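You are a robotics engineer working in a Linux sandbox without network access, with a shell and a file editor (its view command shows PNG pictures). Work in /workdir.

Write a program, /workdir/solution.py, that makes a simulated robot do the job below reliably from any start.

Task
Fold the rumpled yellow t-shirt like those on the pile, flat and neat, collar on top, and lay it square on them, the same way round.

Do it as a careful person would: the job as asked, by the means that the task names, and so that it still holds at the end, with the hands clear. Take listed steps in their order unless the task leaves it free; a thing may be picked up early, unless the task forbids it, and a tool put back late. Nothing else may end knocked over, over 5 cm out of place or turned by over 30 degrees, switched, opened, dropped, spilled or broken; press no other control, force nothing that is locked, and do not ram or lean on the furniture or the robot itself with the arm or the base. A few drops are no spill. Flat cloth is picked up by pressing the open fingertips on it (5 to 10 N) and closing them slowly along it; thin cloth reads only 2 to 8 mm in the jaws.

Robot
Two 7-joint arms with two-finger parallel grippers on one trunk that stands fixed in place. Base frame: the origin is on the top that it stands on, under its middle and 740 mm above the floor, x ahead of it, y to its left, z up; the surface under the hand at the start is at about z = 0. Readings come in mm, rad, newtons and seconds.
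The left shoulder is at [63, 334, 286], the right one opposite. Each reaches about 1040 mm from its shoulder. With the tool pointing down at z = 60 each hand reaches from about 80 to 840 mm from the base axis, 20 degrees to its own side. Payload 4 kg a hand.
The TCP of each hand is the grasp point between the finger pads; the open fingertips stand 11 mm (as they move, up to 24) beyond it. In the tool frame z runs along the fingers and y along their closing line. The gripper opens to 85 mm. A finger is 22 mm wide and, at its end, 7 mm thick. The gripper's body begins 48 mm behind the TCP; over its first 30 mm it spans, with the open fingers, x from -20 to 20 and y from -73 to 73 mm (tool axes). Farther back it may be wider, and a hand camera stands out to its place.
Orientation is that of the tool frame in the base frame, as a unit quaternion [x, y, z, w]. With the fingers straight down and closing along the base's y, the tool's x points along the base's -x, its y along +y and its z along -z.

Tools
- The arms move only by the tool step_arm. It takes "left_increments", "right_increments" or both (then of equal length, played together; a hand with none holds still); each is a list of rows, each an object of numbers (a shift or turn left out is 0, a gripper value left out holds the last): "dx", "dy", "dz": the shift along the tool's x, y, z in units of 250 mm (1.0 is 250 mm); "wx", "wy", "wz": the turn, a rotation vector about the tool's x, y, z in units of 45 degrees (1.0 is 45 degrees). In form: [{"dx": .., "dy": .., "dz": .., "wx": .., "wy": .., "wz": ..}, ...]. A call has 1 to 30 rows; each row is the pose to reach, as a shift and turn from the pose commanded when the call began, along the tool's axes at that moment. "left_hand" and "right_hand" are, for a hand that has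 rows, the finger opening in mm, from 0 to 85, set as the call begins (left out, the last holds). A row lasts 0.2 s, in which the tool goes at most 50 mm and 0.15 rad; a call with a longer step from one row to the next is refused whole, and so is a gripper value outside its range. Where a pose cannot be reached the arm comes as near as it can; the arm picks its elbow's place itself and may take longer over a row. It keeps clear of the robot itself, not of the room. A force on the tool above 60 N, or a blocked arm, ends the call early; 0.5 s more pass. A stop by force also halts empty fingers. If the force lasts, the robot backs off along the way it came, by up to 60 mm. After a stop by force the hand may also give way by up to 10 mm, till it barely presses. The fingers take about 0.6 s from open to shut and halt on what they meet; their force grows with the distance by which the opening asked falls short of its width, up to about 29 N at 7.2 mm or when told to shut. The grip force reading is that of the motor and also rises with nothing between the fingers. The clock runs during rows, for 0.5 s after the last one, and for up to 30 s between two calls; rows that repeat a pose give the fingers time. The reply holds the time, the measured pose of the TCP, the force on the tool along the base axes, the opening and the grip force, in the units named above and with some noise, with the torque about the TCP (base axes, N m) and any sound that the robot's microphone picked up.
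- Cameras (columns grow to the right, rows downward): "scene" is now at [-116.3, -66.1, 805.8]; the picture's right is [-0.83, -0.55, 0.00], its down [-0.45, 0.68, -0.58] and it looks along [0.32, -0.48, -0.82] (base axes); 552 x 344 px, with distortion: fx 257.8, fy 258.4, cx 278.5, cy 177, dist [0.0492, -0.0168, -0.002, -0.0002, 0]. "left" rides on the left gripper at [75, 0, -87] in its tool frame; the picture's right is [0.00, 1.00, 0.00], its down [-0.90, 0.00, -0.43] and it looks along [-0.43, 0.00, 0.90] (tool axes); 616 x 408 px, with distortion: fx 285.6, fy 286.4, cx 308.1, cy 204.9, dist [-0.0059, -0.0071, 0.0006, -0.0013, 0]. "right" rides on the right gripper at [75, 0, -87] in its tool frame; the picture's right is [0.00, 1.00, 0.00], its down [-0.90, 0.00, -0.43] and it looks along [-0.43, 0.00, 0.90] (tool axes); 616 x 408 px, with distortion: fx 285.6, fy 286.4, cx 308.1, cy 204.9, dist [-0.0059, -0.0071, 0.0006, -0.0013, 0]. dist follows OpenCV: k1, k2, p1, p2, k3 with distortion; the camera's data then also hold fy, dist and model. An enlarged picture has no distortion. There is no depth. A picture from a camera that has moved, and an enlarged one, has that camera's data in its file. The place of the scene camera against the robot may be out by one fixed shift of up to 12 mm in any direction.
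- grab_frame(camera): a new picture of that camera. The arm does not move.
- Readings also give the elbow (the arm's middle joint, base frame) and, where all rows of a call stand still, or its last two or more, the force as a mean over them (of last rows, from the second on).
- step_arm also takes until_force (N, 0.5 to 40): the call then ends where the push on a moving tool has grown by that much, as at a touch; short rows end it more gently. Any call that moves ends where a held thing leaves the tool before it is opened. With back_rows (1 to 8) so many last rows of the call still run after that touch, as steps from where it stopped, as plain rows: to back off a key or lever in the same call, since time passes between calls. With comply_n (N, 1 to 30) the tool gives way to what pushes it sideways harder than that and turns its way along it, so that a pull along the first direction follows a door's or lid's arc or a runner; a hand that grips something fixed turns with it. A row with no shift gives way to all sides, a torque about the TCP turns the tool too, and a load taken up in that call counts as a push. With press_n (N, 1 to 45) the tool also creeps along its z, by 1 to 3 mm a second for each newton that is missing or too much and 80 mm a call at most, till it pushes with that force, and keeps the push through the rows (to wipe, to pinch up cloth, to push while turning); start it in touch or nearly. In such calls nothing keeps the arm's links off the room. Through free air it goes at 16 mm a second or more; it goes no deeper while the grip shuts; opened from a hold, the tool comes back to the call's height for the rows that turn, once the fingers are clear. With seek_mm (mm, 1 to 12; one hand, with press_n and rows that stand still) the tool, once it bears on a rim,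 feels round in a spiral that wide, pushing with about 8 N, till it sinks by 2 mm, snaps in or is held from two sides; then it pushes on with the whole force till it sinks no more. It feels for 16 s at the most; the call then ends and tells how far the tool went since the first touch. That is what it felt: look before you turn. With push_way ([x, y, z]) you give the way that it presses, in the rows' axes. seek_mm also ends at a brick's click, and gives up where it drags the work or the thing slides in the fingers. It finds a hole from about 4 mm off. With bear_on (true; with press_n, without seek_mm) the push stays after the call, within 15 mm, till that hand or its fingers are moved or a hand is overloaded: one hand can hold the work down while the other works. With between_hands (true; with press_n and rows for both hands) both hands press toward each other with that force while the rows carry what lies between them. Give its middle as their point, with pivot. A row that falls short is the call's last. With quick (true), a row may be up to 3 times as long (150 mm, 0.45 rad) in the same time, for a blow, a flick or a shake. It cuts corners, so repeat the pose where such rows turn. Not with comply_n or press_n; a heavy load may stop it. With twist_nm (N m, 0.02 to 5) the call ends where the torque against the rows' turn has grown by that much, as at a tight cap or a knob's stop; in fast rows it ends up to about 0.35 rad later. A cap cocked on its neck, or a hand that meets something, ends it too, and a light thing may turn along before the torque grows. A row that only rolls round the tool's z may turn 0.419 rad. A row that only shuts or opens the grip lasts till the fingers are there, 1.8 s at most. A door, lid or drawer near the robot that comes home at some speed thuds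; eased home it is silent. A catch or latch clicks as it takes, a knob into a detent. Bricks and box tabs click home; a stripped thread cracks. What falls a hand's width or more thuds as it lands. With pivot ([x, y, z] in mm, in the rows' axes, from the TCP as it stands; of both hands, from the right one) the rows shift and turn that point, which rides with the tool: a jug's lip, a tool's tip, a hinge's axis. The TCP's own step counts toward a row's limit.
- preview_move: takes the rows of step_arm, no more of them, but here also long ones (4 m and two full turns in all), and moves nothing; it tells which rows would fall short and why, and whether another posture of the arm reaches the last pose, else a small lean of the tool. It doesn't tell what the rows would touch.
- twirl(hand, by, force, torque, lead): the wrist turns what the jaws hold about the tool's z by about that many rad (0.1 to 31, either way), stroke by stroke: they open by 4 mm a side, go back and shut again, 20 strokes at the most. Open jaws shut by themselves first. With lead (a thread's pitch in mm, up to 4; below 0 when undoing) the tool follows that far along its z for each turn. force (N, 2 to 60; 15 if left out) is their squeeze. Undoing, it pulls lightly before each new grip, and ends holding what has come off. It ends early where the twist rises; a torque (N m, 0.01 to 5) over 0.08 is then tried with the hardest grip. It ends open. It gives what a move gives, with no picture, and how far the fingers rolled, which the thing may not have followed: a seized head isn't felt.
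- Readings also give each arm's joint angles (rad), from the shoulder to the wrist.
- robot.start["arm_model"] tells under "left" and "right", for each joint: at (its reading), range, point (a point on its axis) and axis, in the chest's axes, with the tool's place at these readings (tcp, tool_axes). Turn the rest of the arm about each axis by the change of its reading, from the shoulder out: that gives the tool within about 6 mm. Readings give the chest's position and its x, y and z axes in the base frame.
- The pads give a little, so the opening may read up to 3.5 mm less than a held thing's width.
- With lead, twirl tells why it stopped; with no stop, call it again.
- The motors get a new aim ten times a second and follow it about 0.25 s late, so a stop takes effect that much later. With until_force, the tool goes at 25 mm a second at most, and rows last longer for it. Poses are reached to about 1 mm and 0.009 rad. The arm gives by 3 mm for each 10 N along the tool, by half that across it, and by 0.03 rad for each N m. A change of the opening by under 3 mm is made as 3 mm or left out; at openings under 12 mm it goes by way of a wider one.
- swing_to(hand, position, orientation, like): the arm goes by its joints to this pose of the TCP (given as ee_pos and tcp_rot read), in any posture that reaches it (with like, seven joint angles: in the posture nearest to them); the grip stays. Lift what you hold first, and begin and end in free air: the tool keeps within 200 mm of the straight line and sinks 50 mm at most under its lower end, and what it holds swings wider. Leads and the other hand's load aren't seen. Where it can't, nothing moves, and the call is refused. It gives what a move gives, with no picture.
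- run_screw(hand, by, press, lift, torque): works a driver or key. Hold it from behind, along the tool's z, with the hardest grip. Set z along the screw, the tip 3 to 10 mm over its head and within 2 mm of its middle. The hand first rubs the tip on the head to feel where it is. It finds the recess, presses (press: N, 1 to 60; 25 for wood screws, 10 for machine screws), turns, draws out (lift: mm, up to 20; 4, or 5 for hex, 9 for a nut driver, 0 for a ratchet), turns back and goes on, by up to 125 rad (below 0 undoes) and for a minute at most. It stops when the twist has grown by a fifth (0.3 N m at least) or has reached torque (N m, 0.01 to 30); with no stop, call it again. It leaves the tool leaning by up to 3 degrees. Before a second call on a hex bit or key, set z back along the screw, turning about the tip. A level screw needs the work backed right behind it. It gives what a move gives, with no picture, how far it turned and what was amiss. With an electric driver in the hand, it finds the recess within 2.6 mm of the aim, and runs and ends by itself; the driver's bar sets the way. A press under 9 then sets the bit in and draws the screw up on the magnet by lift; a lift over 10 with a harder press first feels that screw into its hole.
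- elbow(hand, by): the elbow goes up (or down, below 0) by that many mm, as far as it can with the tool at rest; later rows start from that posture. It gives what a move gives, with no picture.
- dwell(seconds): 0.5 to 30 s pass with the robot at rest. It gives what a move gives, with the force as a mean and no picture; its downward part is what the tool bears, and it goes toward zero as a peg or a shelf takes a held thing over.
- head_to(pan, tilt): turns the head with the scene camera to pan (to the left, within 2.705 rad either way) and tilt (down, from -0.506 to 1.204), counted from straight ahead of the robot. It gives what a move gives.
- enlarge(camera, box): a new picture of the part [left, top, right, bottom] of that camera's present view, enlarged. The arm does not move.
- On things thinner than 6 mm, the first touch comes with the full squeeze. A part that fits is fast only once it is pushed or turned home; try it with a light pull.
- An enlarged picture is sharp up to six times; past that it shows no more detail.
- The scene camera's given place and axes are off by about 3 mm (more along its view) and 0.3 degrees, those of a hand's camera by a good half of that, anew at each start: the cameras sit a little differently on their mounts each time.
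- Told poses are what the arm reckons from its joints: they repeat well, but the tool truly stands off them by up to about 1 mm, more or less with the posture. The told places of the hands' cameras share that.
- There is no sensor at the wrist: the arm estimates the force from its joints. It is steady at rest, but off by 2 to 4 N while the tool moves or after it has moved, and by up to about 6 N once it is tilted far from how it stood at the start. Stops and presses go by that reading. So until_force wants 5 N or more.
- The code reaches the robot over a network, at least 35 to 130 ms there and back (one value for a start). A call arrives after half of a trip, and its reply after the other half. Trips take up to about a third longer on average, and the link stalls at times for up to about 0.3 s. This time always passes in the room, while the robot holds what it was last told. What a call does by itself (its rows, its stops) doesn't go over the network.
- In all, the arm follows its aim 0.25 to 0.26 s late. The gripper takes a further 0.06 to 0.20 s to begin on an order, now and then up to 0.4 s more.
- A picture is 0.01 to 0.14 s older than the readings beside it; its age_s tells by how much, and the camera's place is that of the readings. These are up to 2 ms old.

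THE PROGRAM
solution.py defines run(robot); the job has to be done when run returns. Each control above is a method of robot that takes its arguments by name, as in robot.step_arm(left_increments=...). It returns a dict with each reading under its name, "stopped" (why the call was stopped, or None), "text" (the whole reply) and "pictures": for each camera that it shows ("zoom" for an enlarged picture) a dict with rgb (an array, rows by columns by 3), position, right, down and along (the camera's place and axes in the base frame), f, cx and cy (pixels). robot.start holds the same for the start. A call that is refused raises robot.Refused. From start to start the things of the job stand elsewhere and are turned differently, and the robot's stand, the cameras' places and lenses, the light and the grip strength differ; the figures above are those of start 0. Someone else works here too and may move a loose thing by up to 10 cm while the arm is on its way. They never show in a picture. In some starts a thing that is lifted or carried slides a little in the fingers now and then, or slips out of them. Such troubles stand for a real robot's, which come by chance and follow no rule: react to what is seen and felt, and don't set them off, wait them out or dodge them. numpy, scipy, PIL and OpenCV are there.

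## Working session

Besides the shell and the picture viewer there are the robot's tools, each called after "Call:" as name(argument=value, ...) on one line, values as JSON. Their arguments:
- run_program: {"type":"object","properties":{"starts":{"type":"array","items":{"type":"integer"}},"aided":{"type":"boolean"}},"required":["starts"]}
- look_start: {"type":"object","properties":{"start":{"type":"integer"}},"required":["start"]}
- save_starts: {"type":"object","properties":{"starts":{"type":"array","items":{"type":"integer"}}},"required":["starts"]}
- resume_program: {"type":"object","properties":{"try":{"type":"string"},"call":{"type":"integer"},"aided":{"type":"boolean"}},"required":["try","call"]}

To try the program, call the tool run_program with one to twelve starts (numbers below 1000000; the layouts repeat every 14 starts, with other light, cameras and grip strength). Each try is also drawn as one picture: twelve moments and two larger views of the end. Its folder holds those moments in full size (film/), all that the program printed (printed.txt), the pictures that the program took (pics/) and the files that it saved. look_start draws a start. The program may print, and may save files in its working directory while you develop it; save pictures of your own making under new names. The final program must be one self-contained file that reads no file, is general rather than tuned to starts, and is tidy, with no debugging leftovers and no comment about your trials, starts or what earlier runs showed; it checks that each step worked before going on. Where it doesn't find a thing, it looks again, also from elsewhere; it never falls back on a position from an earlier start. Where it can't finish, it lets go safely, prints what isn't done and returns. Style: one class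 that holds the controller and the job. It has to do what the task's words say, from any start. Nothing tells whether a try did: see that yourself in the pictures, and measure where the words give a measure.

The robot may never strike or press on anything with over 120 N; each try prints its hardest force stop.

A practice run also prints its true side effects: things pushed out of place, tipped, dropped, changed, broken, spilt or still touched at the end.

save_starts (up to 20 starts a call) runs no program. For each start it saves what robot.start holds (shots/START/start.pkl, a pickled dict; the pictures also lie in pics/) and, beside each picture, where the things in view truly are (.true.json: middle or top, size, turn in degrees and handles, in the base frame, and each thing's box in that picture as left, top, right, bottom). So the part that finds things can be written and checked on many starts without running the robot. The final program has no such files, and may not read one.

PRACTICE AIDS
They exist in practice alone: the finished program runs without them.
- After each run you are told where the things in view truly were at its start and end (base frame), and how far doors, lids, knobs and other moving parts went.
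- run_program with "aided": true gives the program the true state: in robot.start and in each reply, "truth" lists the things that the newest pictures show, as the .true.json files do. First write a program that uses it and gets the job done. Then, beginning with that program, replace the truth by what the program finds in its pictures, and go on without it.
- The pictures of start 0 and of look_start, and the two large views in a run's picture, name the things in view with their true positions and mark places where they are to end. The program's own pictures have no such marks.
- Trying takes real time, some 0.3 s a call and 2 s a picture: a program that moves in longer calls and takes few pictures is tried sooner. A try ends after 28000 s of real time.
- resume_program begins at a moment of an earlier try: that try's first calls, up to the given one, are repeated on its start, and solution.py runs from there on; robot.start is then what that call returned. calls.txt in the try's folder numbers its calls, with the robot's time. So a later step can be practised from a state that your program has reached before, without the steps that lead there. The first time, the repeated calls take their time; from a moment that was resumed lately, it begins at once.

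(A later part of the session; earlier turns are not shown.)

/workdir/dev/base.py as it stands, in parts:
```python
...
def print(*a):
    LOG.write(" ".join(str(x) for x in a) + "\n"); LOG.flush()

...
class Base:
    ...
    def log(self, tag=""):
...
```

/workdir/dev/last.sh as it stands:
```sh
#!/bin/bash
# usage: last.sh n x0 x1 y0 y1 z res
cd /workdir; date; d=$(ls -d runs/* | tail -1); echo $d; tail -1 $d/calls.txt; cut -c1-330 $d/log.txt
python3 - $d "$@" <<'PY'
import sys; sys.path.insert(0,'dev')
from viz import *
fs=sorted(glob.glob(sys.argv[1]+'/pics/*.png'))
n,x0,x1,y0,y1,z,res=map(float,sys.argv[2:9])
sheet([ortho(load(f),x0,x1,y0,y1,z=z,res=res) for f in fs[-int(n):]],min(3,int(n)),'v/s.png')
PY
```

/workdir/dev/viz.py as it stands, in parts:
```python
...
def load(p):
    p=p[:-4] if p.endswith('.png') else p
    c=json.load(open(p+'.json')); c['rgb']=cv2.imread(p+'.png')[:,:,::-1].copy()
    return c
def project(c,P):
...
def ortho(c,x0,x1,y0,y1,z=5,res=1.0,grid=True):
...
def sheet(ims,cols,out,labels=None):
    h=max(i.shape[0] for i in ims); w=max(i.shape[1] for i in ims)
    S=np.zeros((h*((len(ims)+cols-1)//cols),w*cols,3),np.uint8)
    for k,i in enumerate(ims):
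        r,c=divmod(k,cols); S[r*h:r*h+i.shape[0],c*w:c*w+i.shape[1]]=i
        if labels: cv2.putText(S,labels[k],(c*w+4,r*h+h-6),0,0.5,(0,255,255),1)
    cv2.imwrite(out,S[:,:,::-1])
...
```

```bash
cd /workdir; dev/last.sh 1 50 400 -160 190 20 0.6; cp v/s.png v/t.png; python3 dev/viz.py 2 1.0 'runs/018_start8/pics/*.png'
```

```text
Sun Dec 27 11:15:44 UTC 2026
runs/018_start8
95 184.2 s enlarge
[133.7] start | l p=[371, 20, 448] F=[-1.7, -1.2, 0.7] w=84.9 g=0.2 | r p=[249, -331, 347] F=[0.9, 1.5, -0.1] w=85.1 g=0.0 
     joints [1.754, 0.305, 1.234, 1.251, -0.155, 1.576, -0.585] [-1.944, 0.457, -2.398, 1.951, 0.3, 1.532, -0.52]
     pile []
     truth [[59, -59, 21], [68, 56, 23], [372, 19, 21], [393, 10, 21]] [476, 20, 2] 0.55 35.0
   like [0.47, 0.41, 0.0, 1.7, 0.0, 1.03, -2.04]
   like [0.51, 0.43, 0.0, 1.67, 0.0, 1.04, -2.08]
[151.0] pressed | l p=[450, 92, 26] F=[0.1, 0.5, 8.5] w=40.7 g=1.0 | r p=[449, -68, 25] F=[1.6, -0.8, 8.6] w=41.2 g=1.4 
     joints [0.506, 0.775, -0.009, 1.728, -0.063, 0.723, -2.04] [0.557, 0.794, 0.0, 1.686, -0.073, 0.744, -2.072]
     pile []
     truth [[59, -59, 21], [68, 56, 23], [373, 17, 22], [393, 10, 22]] [476, 20, 2] 0.55 33.0
[160.6] shut | l p=[449, 91, 28] F=[-2.1, -1.0, 8.3] w=6.9 g=10.4 | r p=[449, -67, 28] F=[-0.7, 0.0, 8.2] w=4.4 g=25.0 
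     joints [0.501, 0.773, -0.016, 1.726, -0.066, 0.728, -2.028] [0.552, 0.792, -0.003, 1.674, -0.079, 0.763, -2.066]
     pile []
     truth [[76, -17, 24], [81, 60, 23], [389, 16, 20], [410, 10, 22]] [468, 22, 14] 0.52 32.0
[162.2] shifted | l p=[489, 94, 41] F=[-1.6, -0.5, -0.1] w=4.8 g=25.8 | r p=[488, -68, 41] F=[1.0, 2.2, 0.0] w=3.9 g=25.6 
     joints [0.482, 0.801, 0.009, 1.585, -0.059, 0.848, -2.011] [0.529, 0.819, 0.016, 1.545, -0.07, 0.866, -2.04]
     pile []
     truth [[115, -6, 24], [122, 70, 23], [430, 18, 20], [450, 11, 24]] [503, 24, 29] 0.52 38.0
[164.4] apex | l p=[300, 91, 201] F=[0.5, -1.5, -0.1] w=4.8 g=25.9 | r p=[298, -69, 200] F=[0.8, 2.2, -0.5] w=3.9 g=25.9 
     joints [0.799, 0.206, 0.021, 2.0, -0.003, 0.939, -2.353] [0.86, 0.239, 0.038, 1.96, -0.007, 0.946, -2.389]
     pile []
     truth [[115, -6, 24], [121, 73, 23], [237, 53, 103], [254, -70, 88]] [316, 23, 188] 0.28 197.0
[166.9] down | l p=[112, 92, 38] F=[1.0, -2.0, 5.0] w=4.8 g=25.7 | r p=[112, -69, 36] F=[1.8, 1.0, 4.0] w=3.9 g=25.8 
     joints [1.415, 0.487, 0.072, 2.494, -0.154, 0.175, -2.779] [1.447, 0.506, 0.093, 2.44, -0.202, 0.201, -2.735]
     pile []
     truth [[107, -2, 12], [111, 76, 4], [153, 20, 5], [172, -54, 8]] [127, 23, 30] 0.25 35.0
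   like [-0.0, -0.1, 0.0, 1.81, 0.0, 1.43, -0.0]
   like [1.13, 0.17, 0.0, 1.46, 0.0, 1.51, -1.13]
[184.1] look | l p=[330, 330, 350] F=[0.0, -1.0, 0.4] w=29.7 g=0.1 | r p=[300, 20, 380] F=[1.1, 0.8, 0.2] w=84.9 g=0.0 
     joints [0.038, -0.099, 0.04, 1.813, 0.002, 1.428, 0.0] [1.29, 0.169, 0.197, 1.468, 0.192, 1.395, -1.121]
     pile []
     truth [[111, 0, 14], [119, 76, 11], [157, 20, 5], [177, -53, 9]] [134, 21, 37] 0.26 57.0
```

View /workdir/v/s.png

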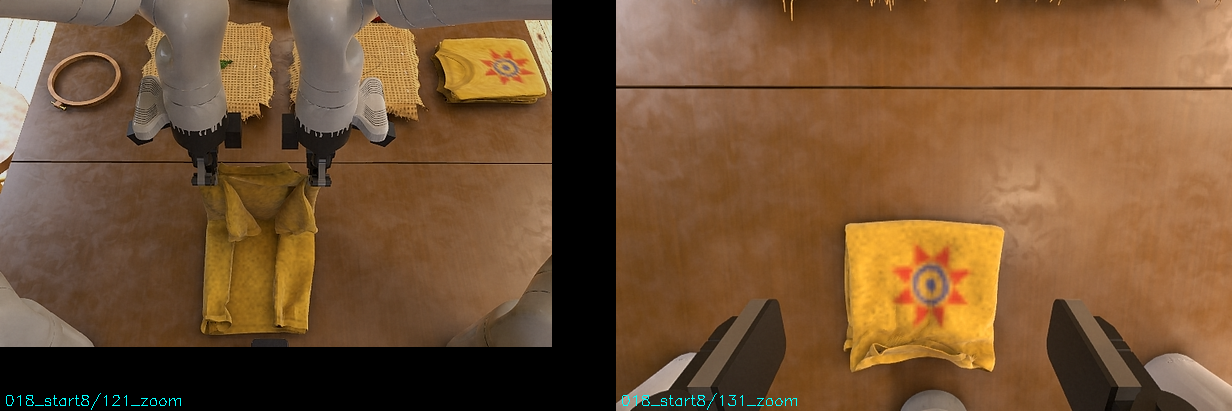

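View /workdir/v/t.png

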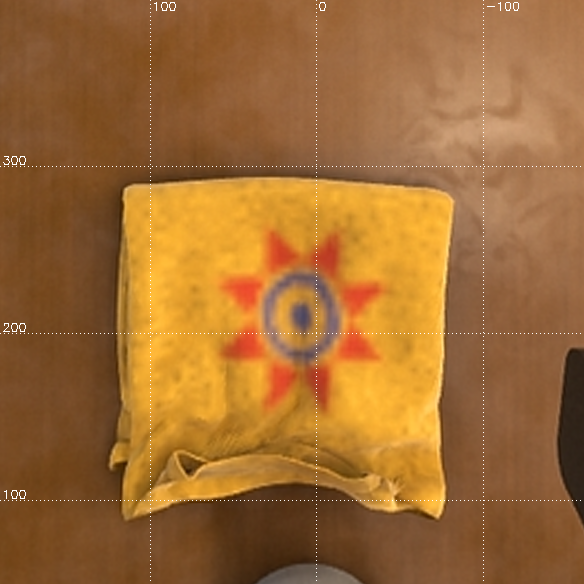

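```bash
cd /workdir; python3 - <<'E'
import sys; sys.path.insert(0,'dev')
from viz import *
ims=[];lab=[]
for s in (0,4,11,2,5,7):
    fs=sorted(glob.glob(f'runs/009_start{s}/pics/*_scene.png'))
    ims.append(ortho(load(fs[-1]),-150,950,-750,850,z=0,res=2.4)); lab.append(str(s))
sheet(ims,3,'v/s.png',lab)
E
```

```text
(no output)
```

View /workdir/v/s.png

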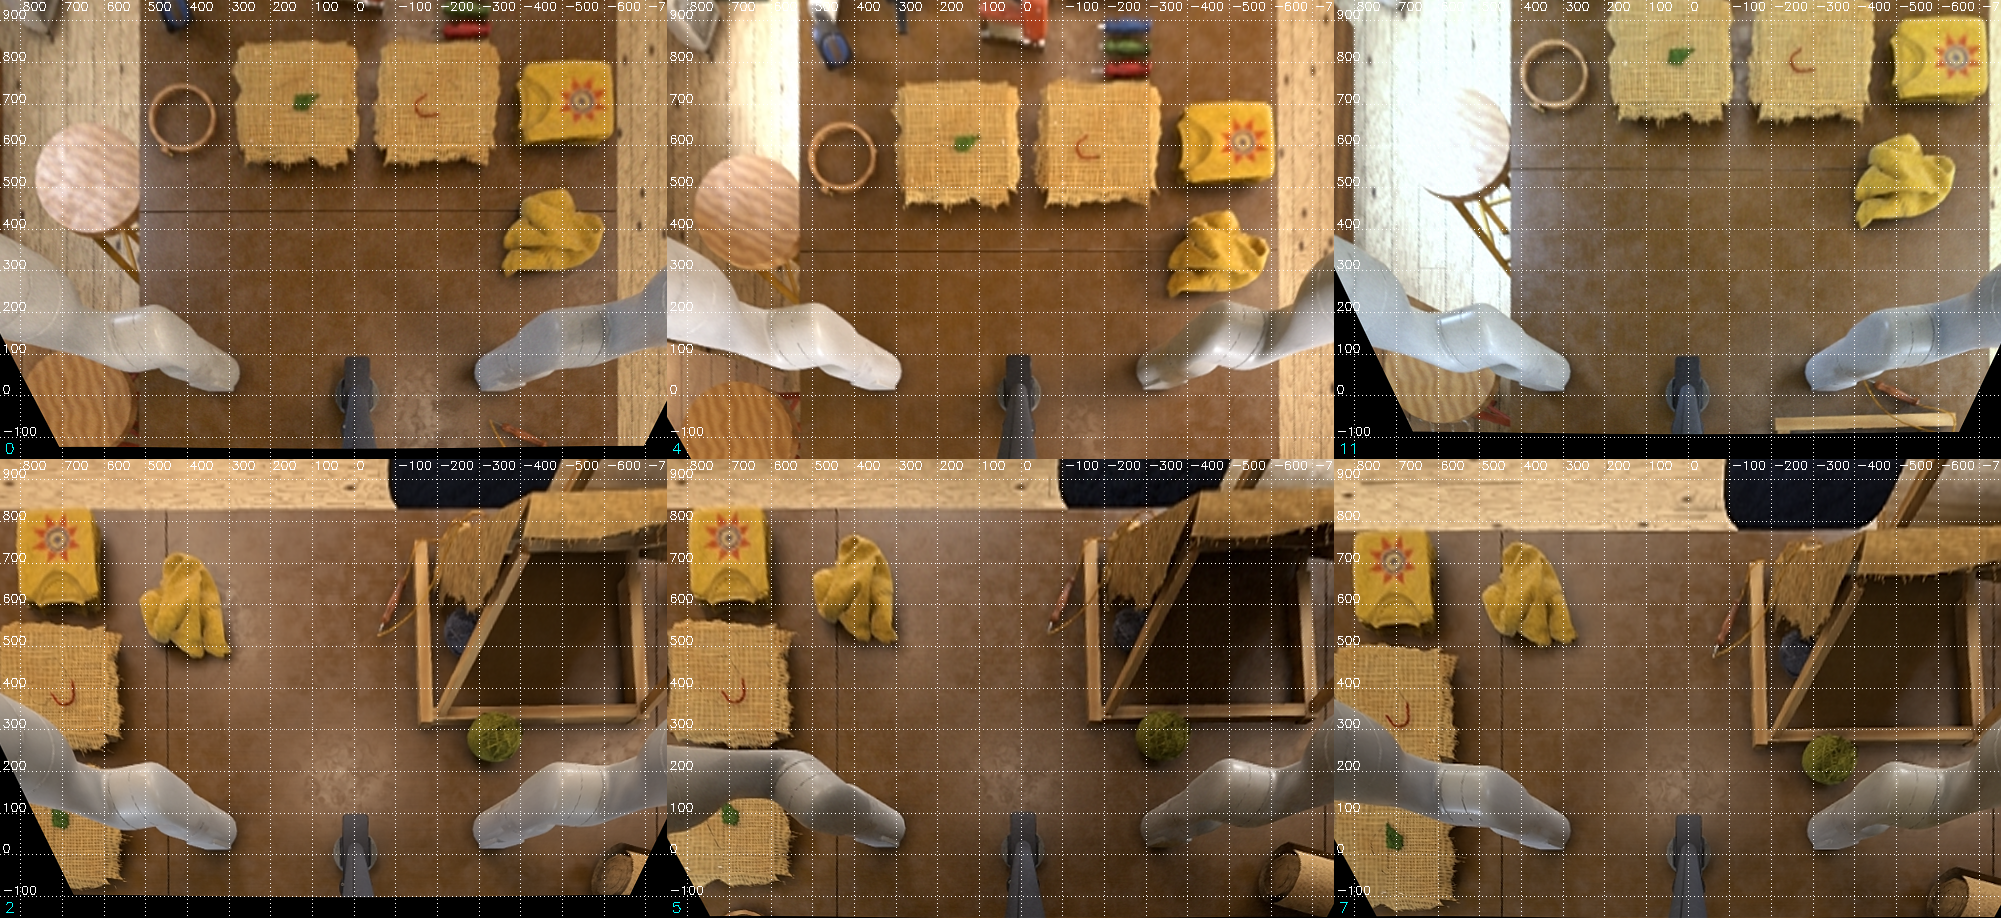

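```bash
cd /workdir; python3 - <<'E'
import sys; sys.path.insert(0,'dev')
from viz import *
np.set_printoptions(precision=2,suppress=True,linewidth=200)
def feat(c,P,r=25):
    g=np.stack(np.meshgrid(np.linspace(-r,r,9),np.linspace(-r,r,9)),-1).reshape(-1,2)+P[:2]
    uv=project(c,np.c_[g,np.full(len(g),P[2])]).round().astype(int)
    h,w=c['rgb'].shape[:2]
    if (uv<0).any() or (uv[:,0]>=w).any() or (uv[:,1]>=h).any(): return None
    p=np.median(c['rgb'][uv[:,1],uv[:,0]].astype(float),0)+4
    return np.array([p[0],np.log(p[0]/p[1]),np.log(p[1]/p[2])])
for s in range(14):
    for cam in ('scene','left','right'):
        c=load(f'shots/{s}/pics/000_{cam}.png'); t=json.load(open(f'shots/{s}/pics/000_{cam}.true.json'))['things']
        out=[]
        for o in t:
            if o['name']=='yellow t-shirt':
                P=np.array(o['centre']); out.append(('shirt',feat(c,P+[0,0,20])))
                d=np.array([0,200,-26]) if P[1]<0 else np.array([0,-200,-26])
                out.append(('table',feat(c,P+d)))
            if o['name'].startswith('heart'): out.append(('burlap',feat(c,np.array(o['centre'])+[60,60,25])))
        if out: print(s,cam,*[f'{n} {v}' for n,v in out if v is not None])
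E
```

```text
0 scene shirt [185.     0.31   1.04] table [104.     0.4    0.66] burlap [191.     0.27   0.59]
0 left burlap [160.     0.25   0.57]
0 right shirt [183.     0.37   1.23] table [98.    0.44  0.65] burlap [38.    0.14  0.13]
1 scene shirt [188.     0.36   1.03] table [106.     0.44   0.64] burlap [191.     0.33   0.58]
1 left shirt [228.     0.39   1.07] table [146.     0.41   0.4 ] burlap [215.     0.36   0.59]
1 right shirt [217.     0.35   1.18] table [130.     0.31   0.24] burlap [188.     0.32   0.65]
2 scene shirt [212.     0.31   0.99] table [147.     0.3    0.31] burlap [140.     0.09   0.13]
2 left shirt [220.     0.31   1.1 ] table [146.     0.33   0.39] burlap [199.     0.29   0.61]
2 right shirt [238.     0.28   1.01] table [171.     0.22   0.24]
3 scene shirt [206.     0.31   0.96] table [139.     0.33   0.36] burlap [176.     0.13   0.1 ]
3 left shirt [229.     0.37   1.07] table [160.     0.35   0.35] burlap [215.     0.37   0.62]
3 right shirt [235.     0.27   0.94] table [53.    0.19  0.12]
4 scene shirt [249.     0.28   0.96] table [100.     0.43   0.68] burlap [222.     0.28   0.57]
4 left burlap [202.     0.24   0.55]
4 right shirt [222.     0.3    1.13] table [88.    0.45  0.85] burlap [196.     0.28   0.55]
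5 scene shirt [192.     0.3    0.97] table [129.     0.27   0.29] burlap [83.    0.16  0.2 ]
5 left shirt [225.     0.35   1.04] table [160.     0.31   0.28] burlap [211.     0.34   0.59]
5 right shirt [224.     0.16   0.9 ] table [168.     0.15   0.25]
6 scene shirt [174.     0.3    1.03] table [91.    0.4   0.65] burlap [167.     0.27   0.53]
6 left table [118.    0.4   0.5] burlap [210.     0.3    0.55]
6 right shirt [198.     0.41   1.25] table [97.    0.48  0.69] burlap [186.     0.34   0.58]
7 scene shirt [194.     0.28   0.95] table [125.     0.27   0.32] burlap [151.     0.11   0.15]
7 left shirt [187.     0.31   1.01] table [138.     0.26   0.23] burlap [174.     0.31   0.6 ]
7 right shirt [209.     0.27   0.98] table [151.     0.25   0.3 ]
8 scene shirt [190.     0.29   0.97] table [95.    0.39  0.55] burlap [179.     0.27   0.55]
8 left shirt [243.     0.39   1.03] table [147.     0.44   0.44] burlap [251.     0.35   0.59]
8 right shirt [230.     0.33   1.16] table [114.     0.39   0.45] burlap [217.     0.29   0.55]
9 scene shirt [226.     0.28   0.97] table [115.     0.41   0.75] burlap [46.    0.12  0.08]
9 left table [129.     0.33   0.51] burlap [227.     0.2    0.48]
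9 right shirt [232.     0.23   1.06] table [120.     0.3    0.38] burlap [53.    0.02  0.02]
10 scene shirt [228.     0.31   0.97] table [110.     0.41   0.63] burlap [218.     0.3    0.59]
10 left table [122.     0.32   0.43] burlap [216.     0.23   0.54]
10 right shirt [205.     0.3    1.15] table [94.    0.43  0.82] burlap [190.     0.3    0.57]
11 scene shirt [208.     0.16   0.85] table [107.     0.24   0.46]
11 left table [127.     0.25   0.32]
11 right shirt [188.     0.21   1.01] table [93.    0.27  0.39]
12 scene shirt [210.     0.3    0.95] table [112.     0.39   0.55] burlap [214.     0.27   0.51]
12 left table [123.     0.37   0.4 ] burlap [212.     0.29   0.52]
12 right shirt [210.     0.33   1.13] table [106.     0.4    0.43] burlap [204.     0.29   0.52]
13 scene shirt [233.     0.3    0.99] table [155.     0.31   0.32] burlap [209.     0.31   0.64]
13 left shirt [257.     0.29   0.97] table [176.     0.33   0.38] burlap [222.     0.32   0.65]
13 right shirt [253.     0.3    1.04] table [194.     0.24   0.3 ]
```

```bash
cd /workdir; python3 - <<'E'
import sys; sys.path.insert(0,'dev')
from viz import *
fs=['runs/009_start4/pics/005_right.png','runs/009_start4/pics/012_scene.png','runs/009_start11/pics/016_right.png','runs/009_start5/pics/012_scene.png','runs/009_start5/pics/004_left.png','runs/012_start8/pics/103_zoom.png']
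ims=[]
for f in fs:
    im=cv2.resize(load(f)['rgb'],(600,380)); L=np.log(cv2.GaussianBlur(im.astype(np.float32),(0,0),0.8)+12)
    y=2*L[...,1]-L[...,0]-L[...,2]
    z=L[...,1]-L[...,2]+0.35*(L[...,1]-5)
    ims+=[im,cv2.applyColorMap(np.clip((y+0.2)*220,0,255).astype(np.uint8),cv2.COLORMAP_TURBO)[:,:,::-1],cv2.applyColorMap(np.clip((z+0.2)*180,0,255).astype(np.uint8),cv2.COLORMAP_TURBO)[:,:,::-1]]
sheet(ims,3,'v/s.png')
im=cv2.imread('v/s.png'); cv2.imwrite('v/s.png',cv2.resize(im,None,fx=0.8,fy=0.8,interpolation=cv2.INTER_AREA))
E
```

```text
Traceback (most recent call last):
  File "<stdin>", line 6, in <module>
  File "/workdir/dev/viz.py", line 4, in load
    c=json.load(open(p+'.json')); c['rgb']=cv2.imread(p+'.png')[:,:,::-1].copy()
                ~~~~^^^^^^^^^^^
FileNotFoundError: [Errno 2] No such file or directory: 'runs/009_start4/pics/005_right.json'
```

View /workdir/v/s.png

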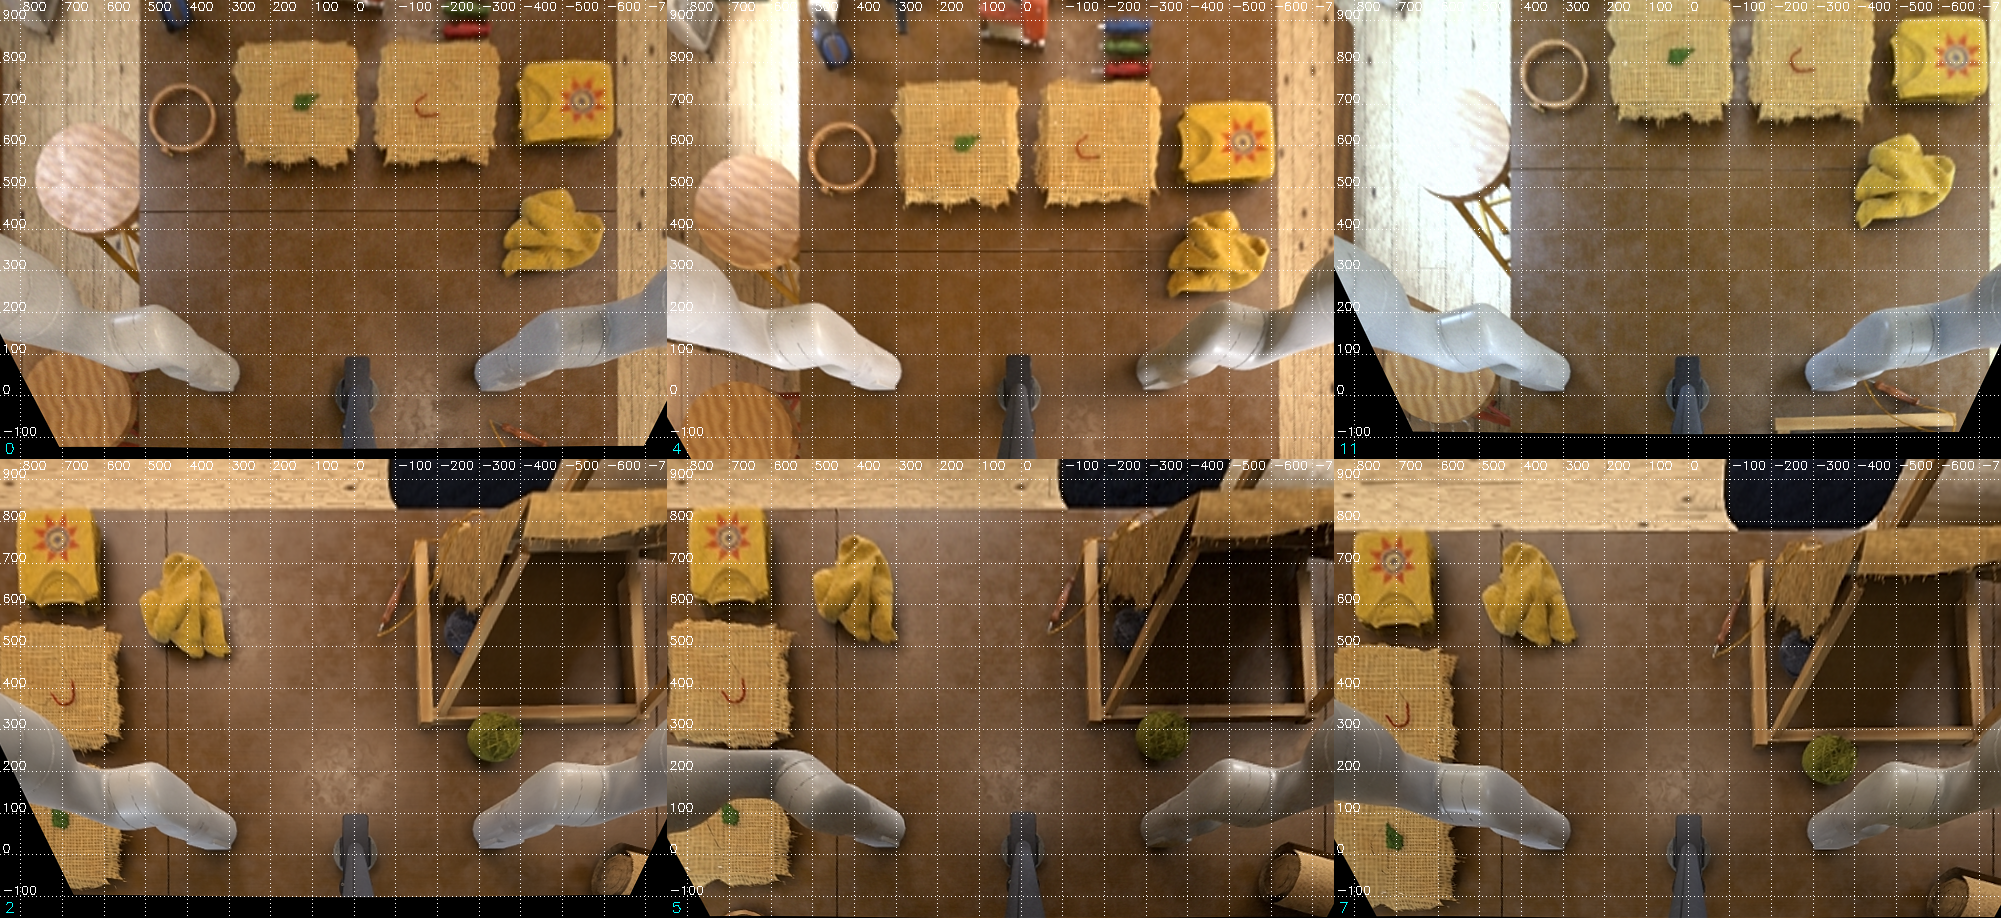

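```bash
cd /workdir; python3 - <<'E'
import sys; sys.path.insert(0,'dev')
from viz import *
g=lambda s,c,i: sorted(glob.glob(f'runs/009_start{s}/pics/*_{c}.png'))[i]
fs=[g(4,'right',1),g(4,'scene',-1),g(11,'right',-1),g(5,'scene',-1),g(5,'left',1),'runs/012_start8/pics/103_zoom.png']
ims=[]
for f in fs:
    im=cv2.resize(load(f)['rgb'],(600,380)); L=np.log(cv2.GaussianBlur(im.astype(np.float32),(0,0),0.8)+12)
    y=2*L[...,1]-L[...,0]-L[...,2]
    z=L[...,1]-L[...,2]+0.35*(L[...,1]-5)
    ims+=[im,cv2.applyColorMap(np.clip((y+0.2)*220,0,255).astype(np.uint8),cv2.COLORMAP_TURBO)[:,:,::-1],cv2.applyColorMap(np.clip((z+0.2)*180,0,255).astype(np.uint8),cv2.COLORMAP_TURBO)[:,:,::-1]]
sheet(ims,3,'v/s.png')
im=cv2.imread('v/s.png'); cv2.imwrite('v/s.png',cv2.resize(im,None,fx=0.7,fy=0.7,interpolation=cv2.INTER_AREA))
E
```

```text
(no output)
```

View /workdir/v/s.png

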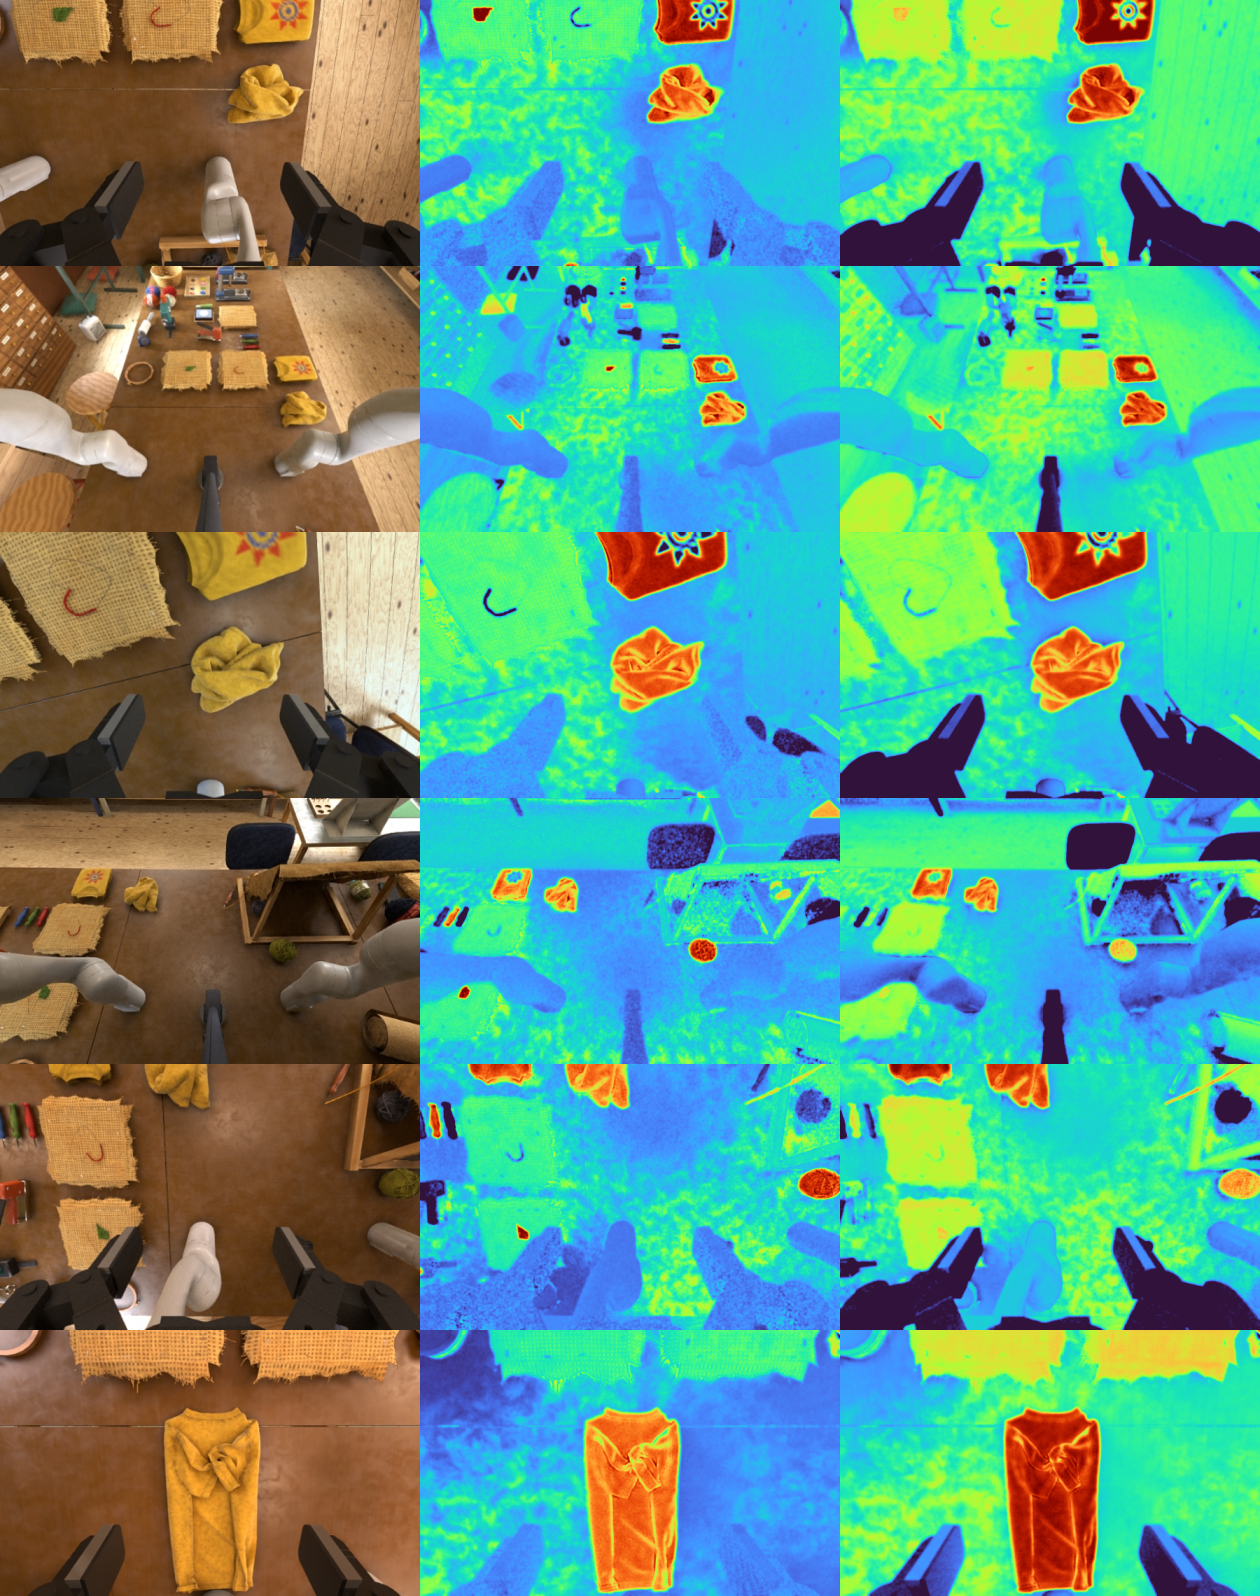

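```bash
cd /workdir; sed -n '/def pinch/,$p' runs/012_start8/solution.py | sed -n '9,45p'; grep -v truth runs/012_start8/log.txt | cut -c1-200; sed -n '/^def run/,$p' runs/010_start8/solution.py; ls runs/010_start8/pics
```

```text
def look(b, h):
    o = "left" if h == "right" else "right"
    s = 1 if h == "right" else -1
    b.move({o: b.pose(o, [250, 330 * s, 350]), h: b.pose(h, [350, -220 * s, 350])}, grips={"left": 85, "right": 85}, fast=True)
    b.move({h: [370, -20 * s, 450, np.pi, 0.25, 0]}, fast=True)
    b.zoom(h, [150, 20, 470, 330])
    b.log("look")

def fold(b, pts, line, s):
    b.pinch(pts, width=26)
    print(b.r["left_elbow"], b.r["right_elbow"])
    way = {}
    for h in pts:
        q = b.cmd[h]
        r = abs(q[1] - line)
        way[h] = [[q[0], line + s * r * 0.8, 26 + 0.45 * r], [q[0], line + s * 0.1 * r, 26 + 0.8 * r], [q[0], line - s * r * 0.6, 34 + 0.45 * r], [q[0], line - s * (r - 8), 34]]
    b.move(way, step=25)
    b.log("over")
    b.grip({h: 30 for h in pts})
    b.move({h: b.cmd[h] + [0, 0, 110, 0, 0, 0] for h in pts}, step=30)
    b.log("off")

def run(robot):
    b = Base(robot)
    b.move({"right": b.pose("right", [150, -30, 200], np.pi / 2, near=np.pi), "left": b.pose("left", [378, 240, 250], np.pi / 2)}, fast=True)
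    fold(b, {"right": ([88, 150], np.pi / 2), "left": ([372, 232], np.pi / 2)}, 109, 1)
    b.move({"left": b.pose("left", [350, 300, 250])}, fast=True)
    look(b, "right")
    b.move({"right": b.pose("right", [378, -220, 250], np.pi / 2)}, fast=True)
    b.move({"left": b.pose("left", [150, 30, 200], np.pi / 2, near=np.pi)}, fast=True)
    fold(b, {"left": ([88, -120], np.pi / 2), "right": ([385, -190], np.pi / 2)}, -79, -1)
    b.move({"right": b.pose("right", [350, -300, 250])}, fast=True)
    look(b, "left")
[96.3] pressed | l p=[372, 233, 26] F=[1.8, -1.7, 4.0] w=26.5 g=0.7 | r p=[89, 152, 27] F=[0.1, 0.9, 5.6] w=26.5 g=0.7 
[97.5] shut | l p=[373, 232, 26] F=[0.7, -1.4, 8.2] w=2.3 g=26.0 | r p=[89, 152, 27] F=[0.0, 0.3, 7.5] w=2.8 g=25.7 
[255.1, 162.0, 618.9] [-25.2, -29.1, 566.9]
[100.9] over | l p=[371, -6, 31] F=[-0.8, 0.1, 1.4] w=2.8 g=25.6 | r p=[89, 73, 31] F=[0.7, 1.4, 1.5] w=2.8 g=25.5 
[103.5] off | l p=[371, -6, 142] F=[-0.7, 0.4, 0.1] w=29.7 g=0.0 | r p=[89, 73, 142] F=[0.9, 1.1, 0.0] w=29.7 g=0.1 
[109.3] look | l p=[249, 331, 348] F=[0.6, -1.0, -0.8] w=85.1 g=0.0 | r p=[370, -21, 449] F=[1.1, 1.2, 1.3] w=85.1 g=0.0 
[116.7] pressed | l p=[86, -120, 26] F=[-1.7, -1.4, 6.9] w=26.5 g=0.3 | r p=[385, -191, 26] F=[-0.4, 2.1, 5.7] w=26.0 g=0.2 
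[118.6] shut | l p=[86, -120, 27] F=[-0.3, -3.2, 7.2] w=2.3 g=18.2 | r p=[386, -191, 26] F=[-0.4, 1.6, 8.4] w=2.1 g=21.9 
[81.9, 50.9, 601.0] [228.9, -95.9, 591.8]
[122.9] over | l p=[86, -46, 33] F=[0.0, -1.7, 1.5] w=2.3 g=18.4 | r p=[385, 25, 33] F=[0.6, -0.4, 1.1] w=2.1 g=21.9 
[126.4] off | l p=[87, -46, 142] F=[-0.8, -1.4, -0.6] w=30.4 g=0.0 | r p=[385, 24, 143] F=[0.4, 1.8, 0.9] w=29.9 g=0.0 
[133.7] look | l p=[371, 20, 448] F=[-1.7, -1.2, 0.7] w=84.9 g=0.1 | r p=[249, -331, 347] F=[0.9, 1.5, -0.1] w=85.1 g=0.2 
def run(robot):
    b = Base(robot)
    print(b.cmd)
    def both(pts, w=140):
        return {"left": [[x, w, z] for x, z in pts], "right": [[x, -w, z] for x, z in pts]}
    b.move(both([(420, 510), (530, 510)]), hold=3)
    b.log("up")
    b.move(both([(510, 440), (85, 45), (80, 30)], 138))
    b.log("laid")
    b.grip({"left": 45, "right": 45})
    b.move({h: b.cmd[h] + [20, 0, 120, 0, 0, 0] for h in HANDS})
    b.move({"left": [200, 330, 450, b.cmd["left"][3], 0, 0], "right": [300, -20, 480, b.cmd["right"][3], 0, 0]}, grips={"left": 85, "right": 85}, fast=True)
    b.shot("right")
    b.zoom("right", [130, 20, 490, 330])
    b.log("end")
070_right.json
070_right.png
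071_zoom.json
071_zoom.png
```

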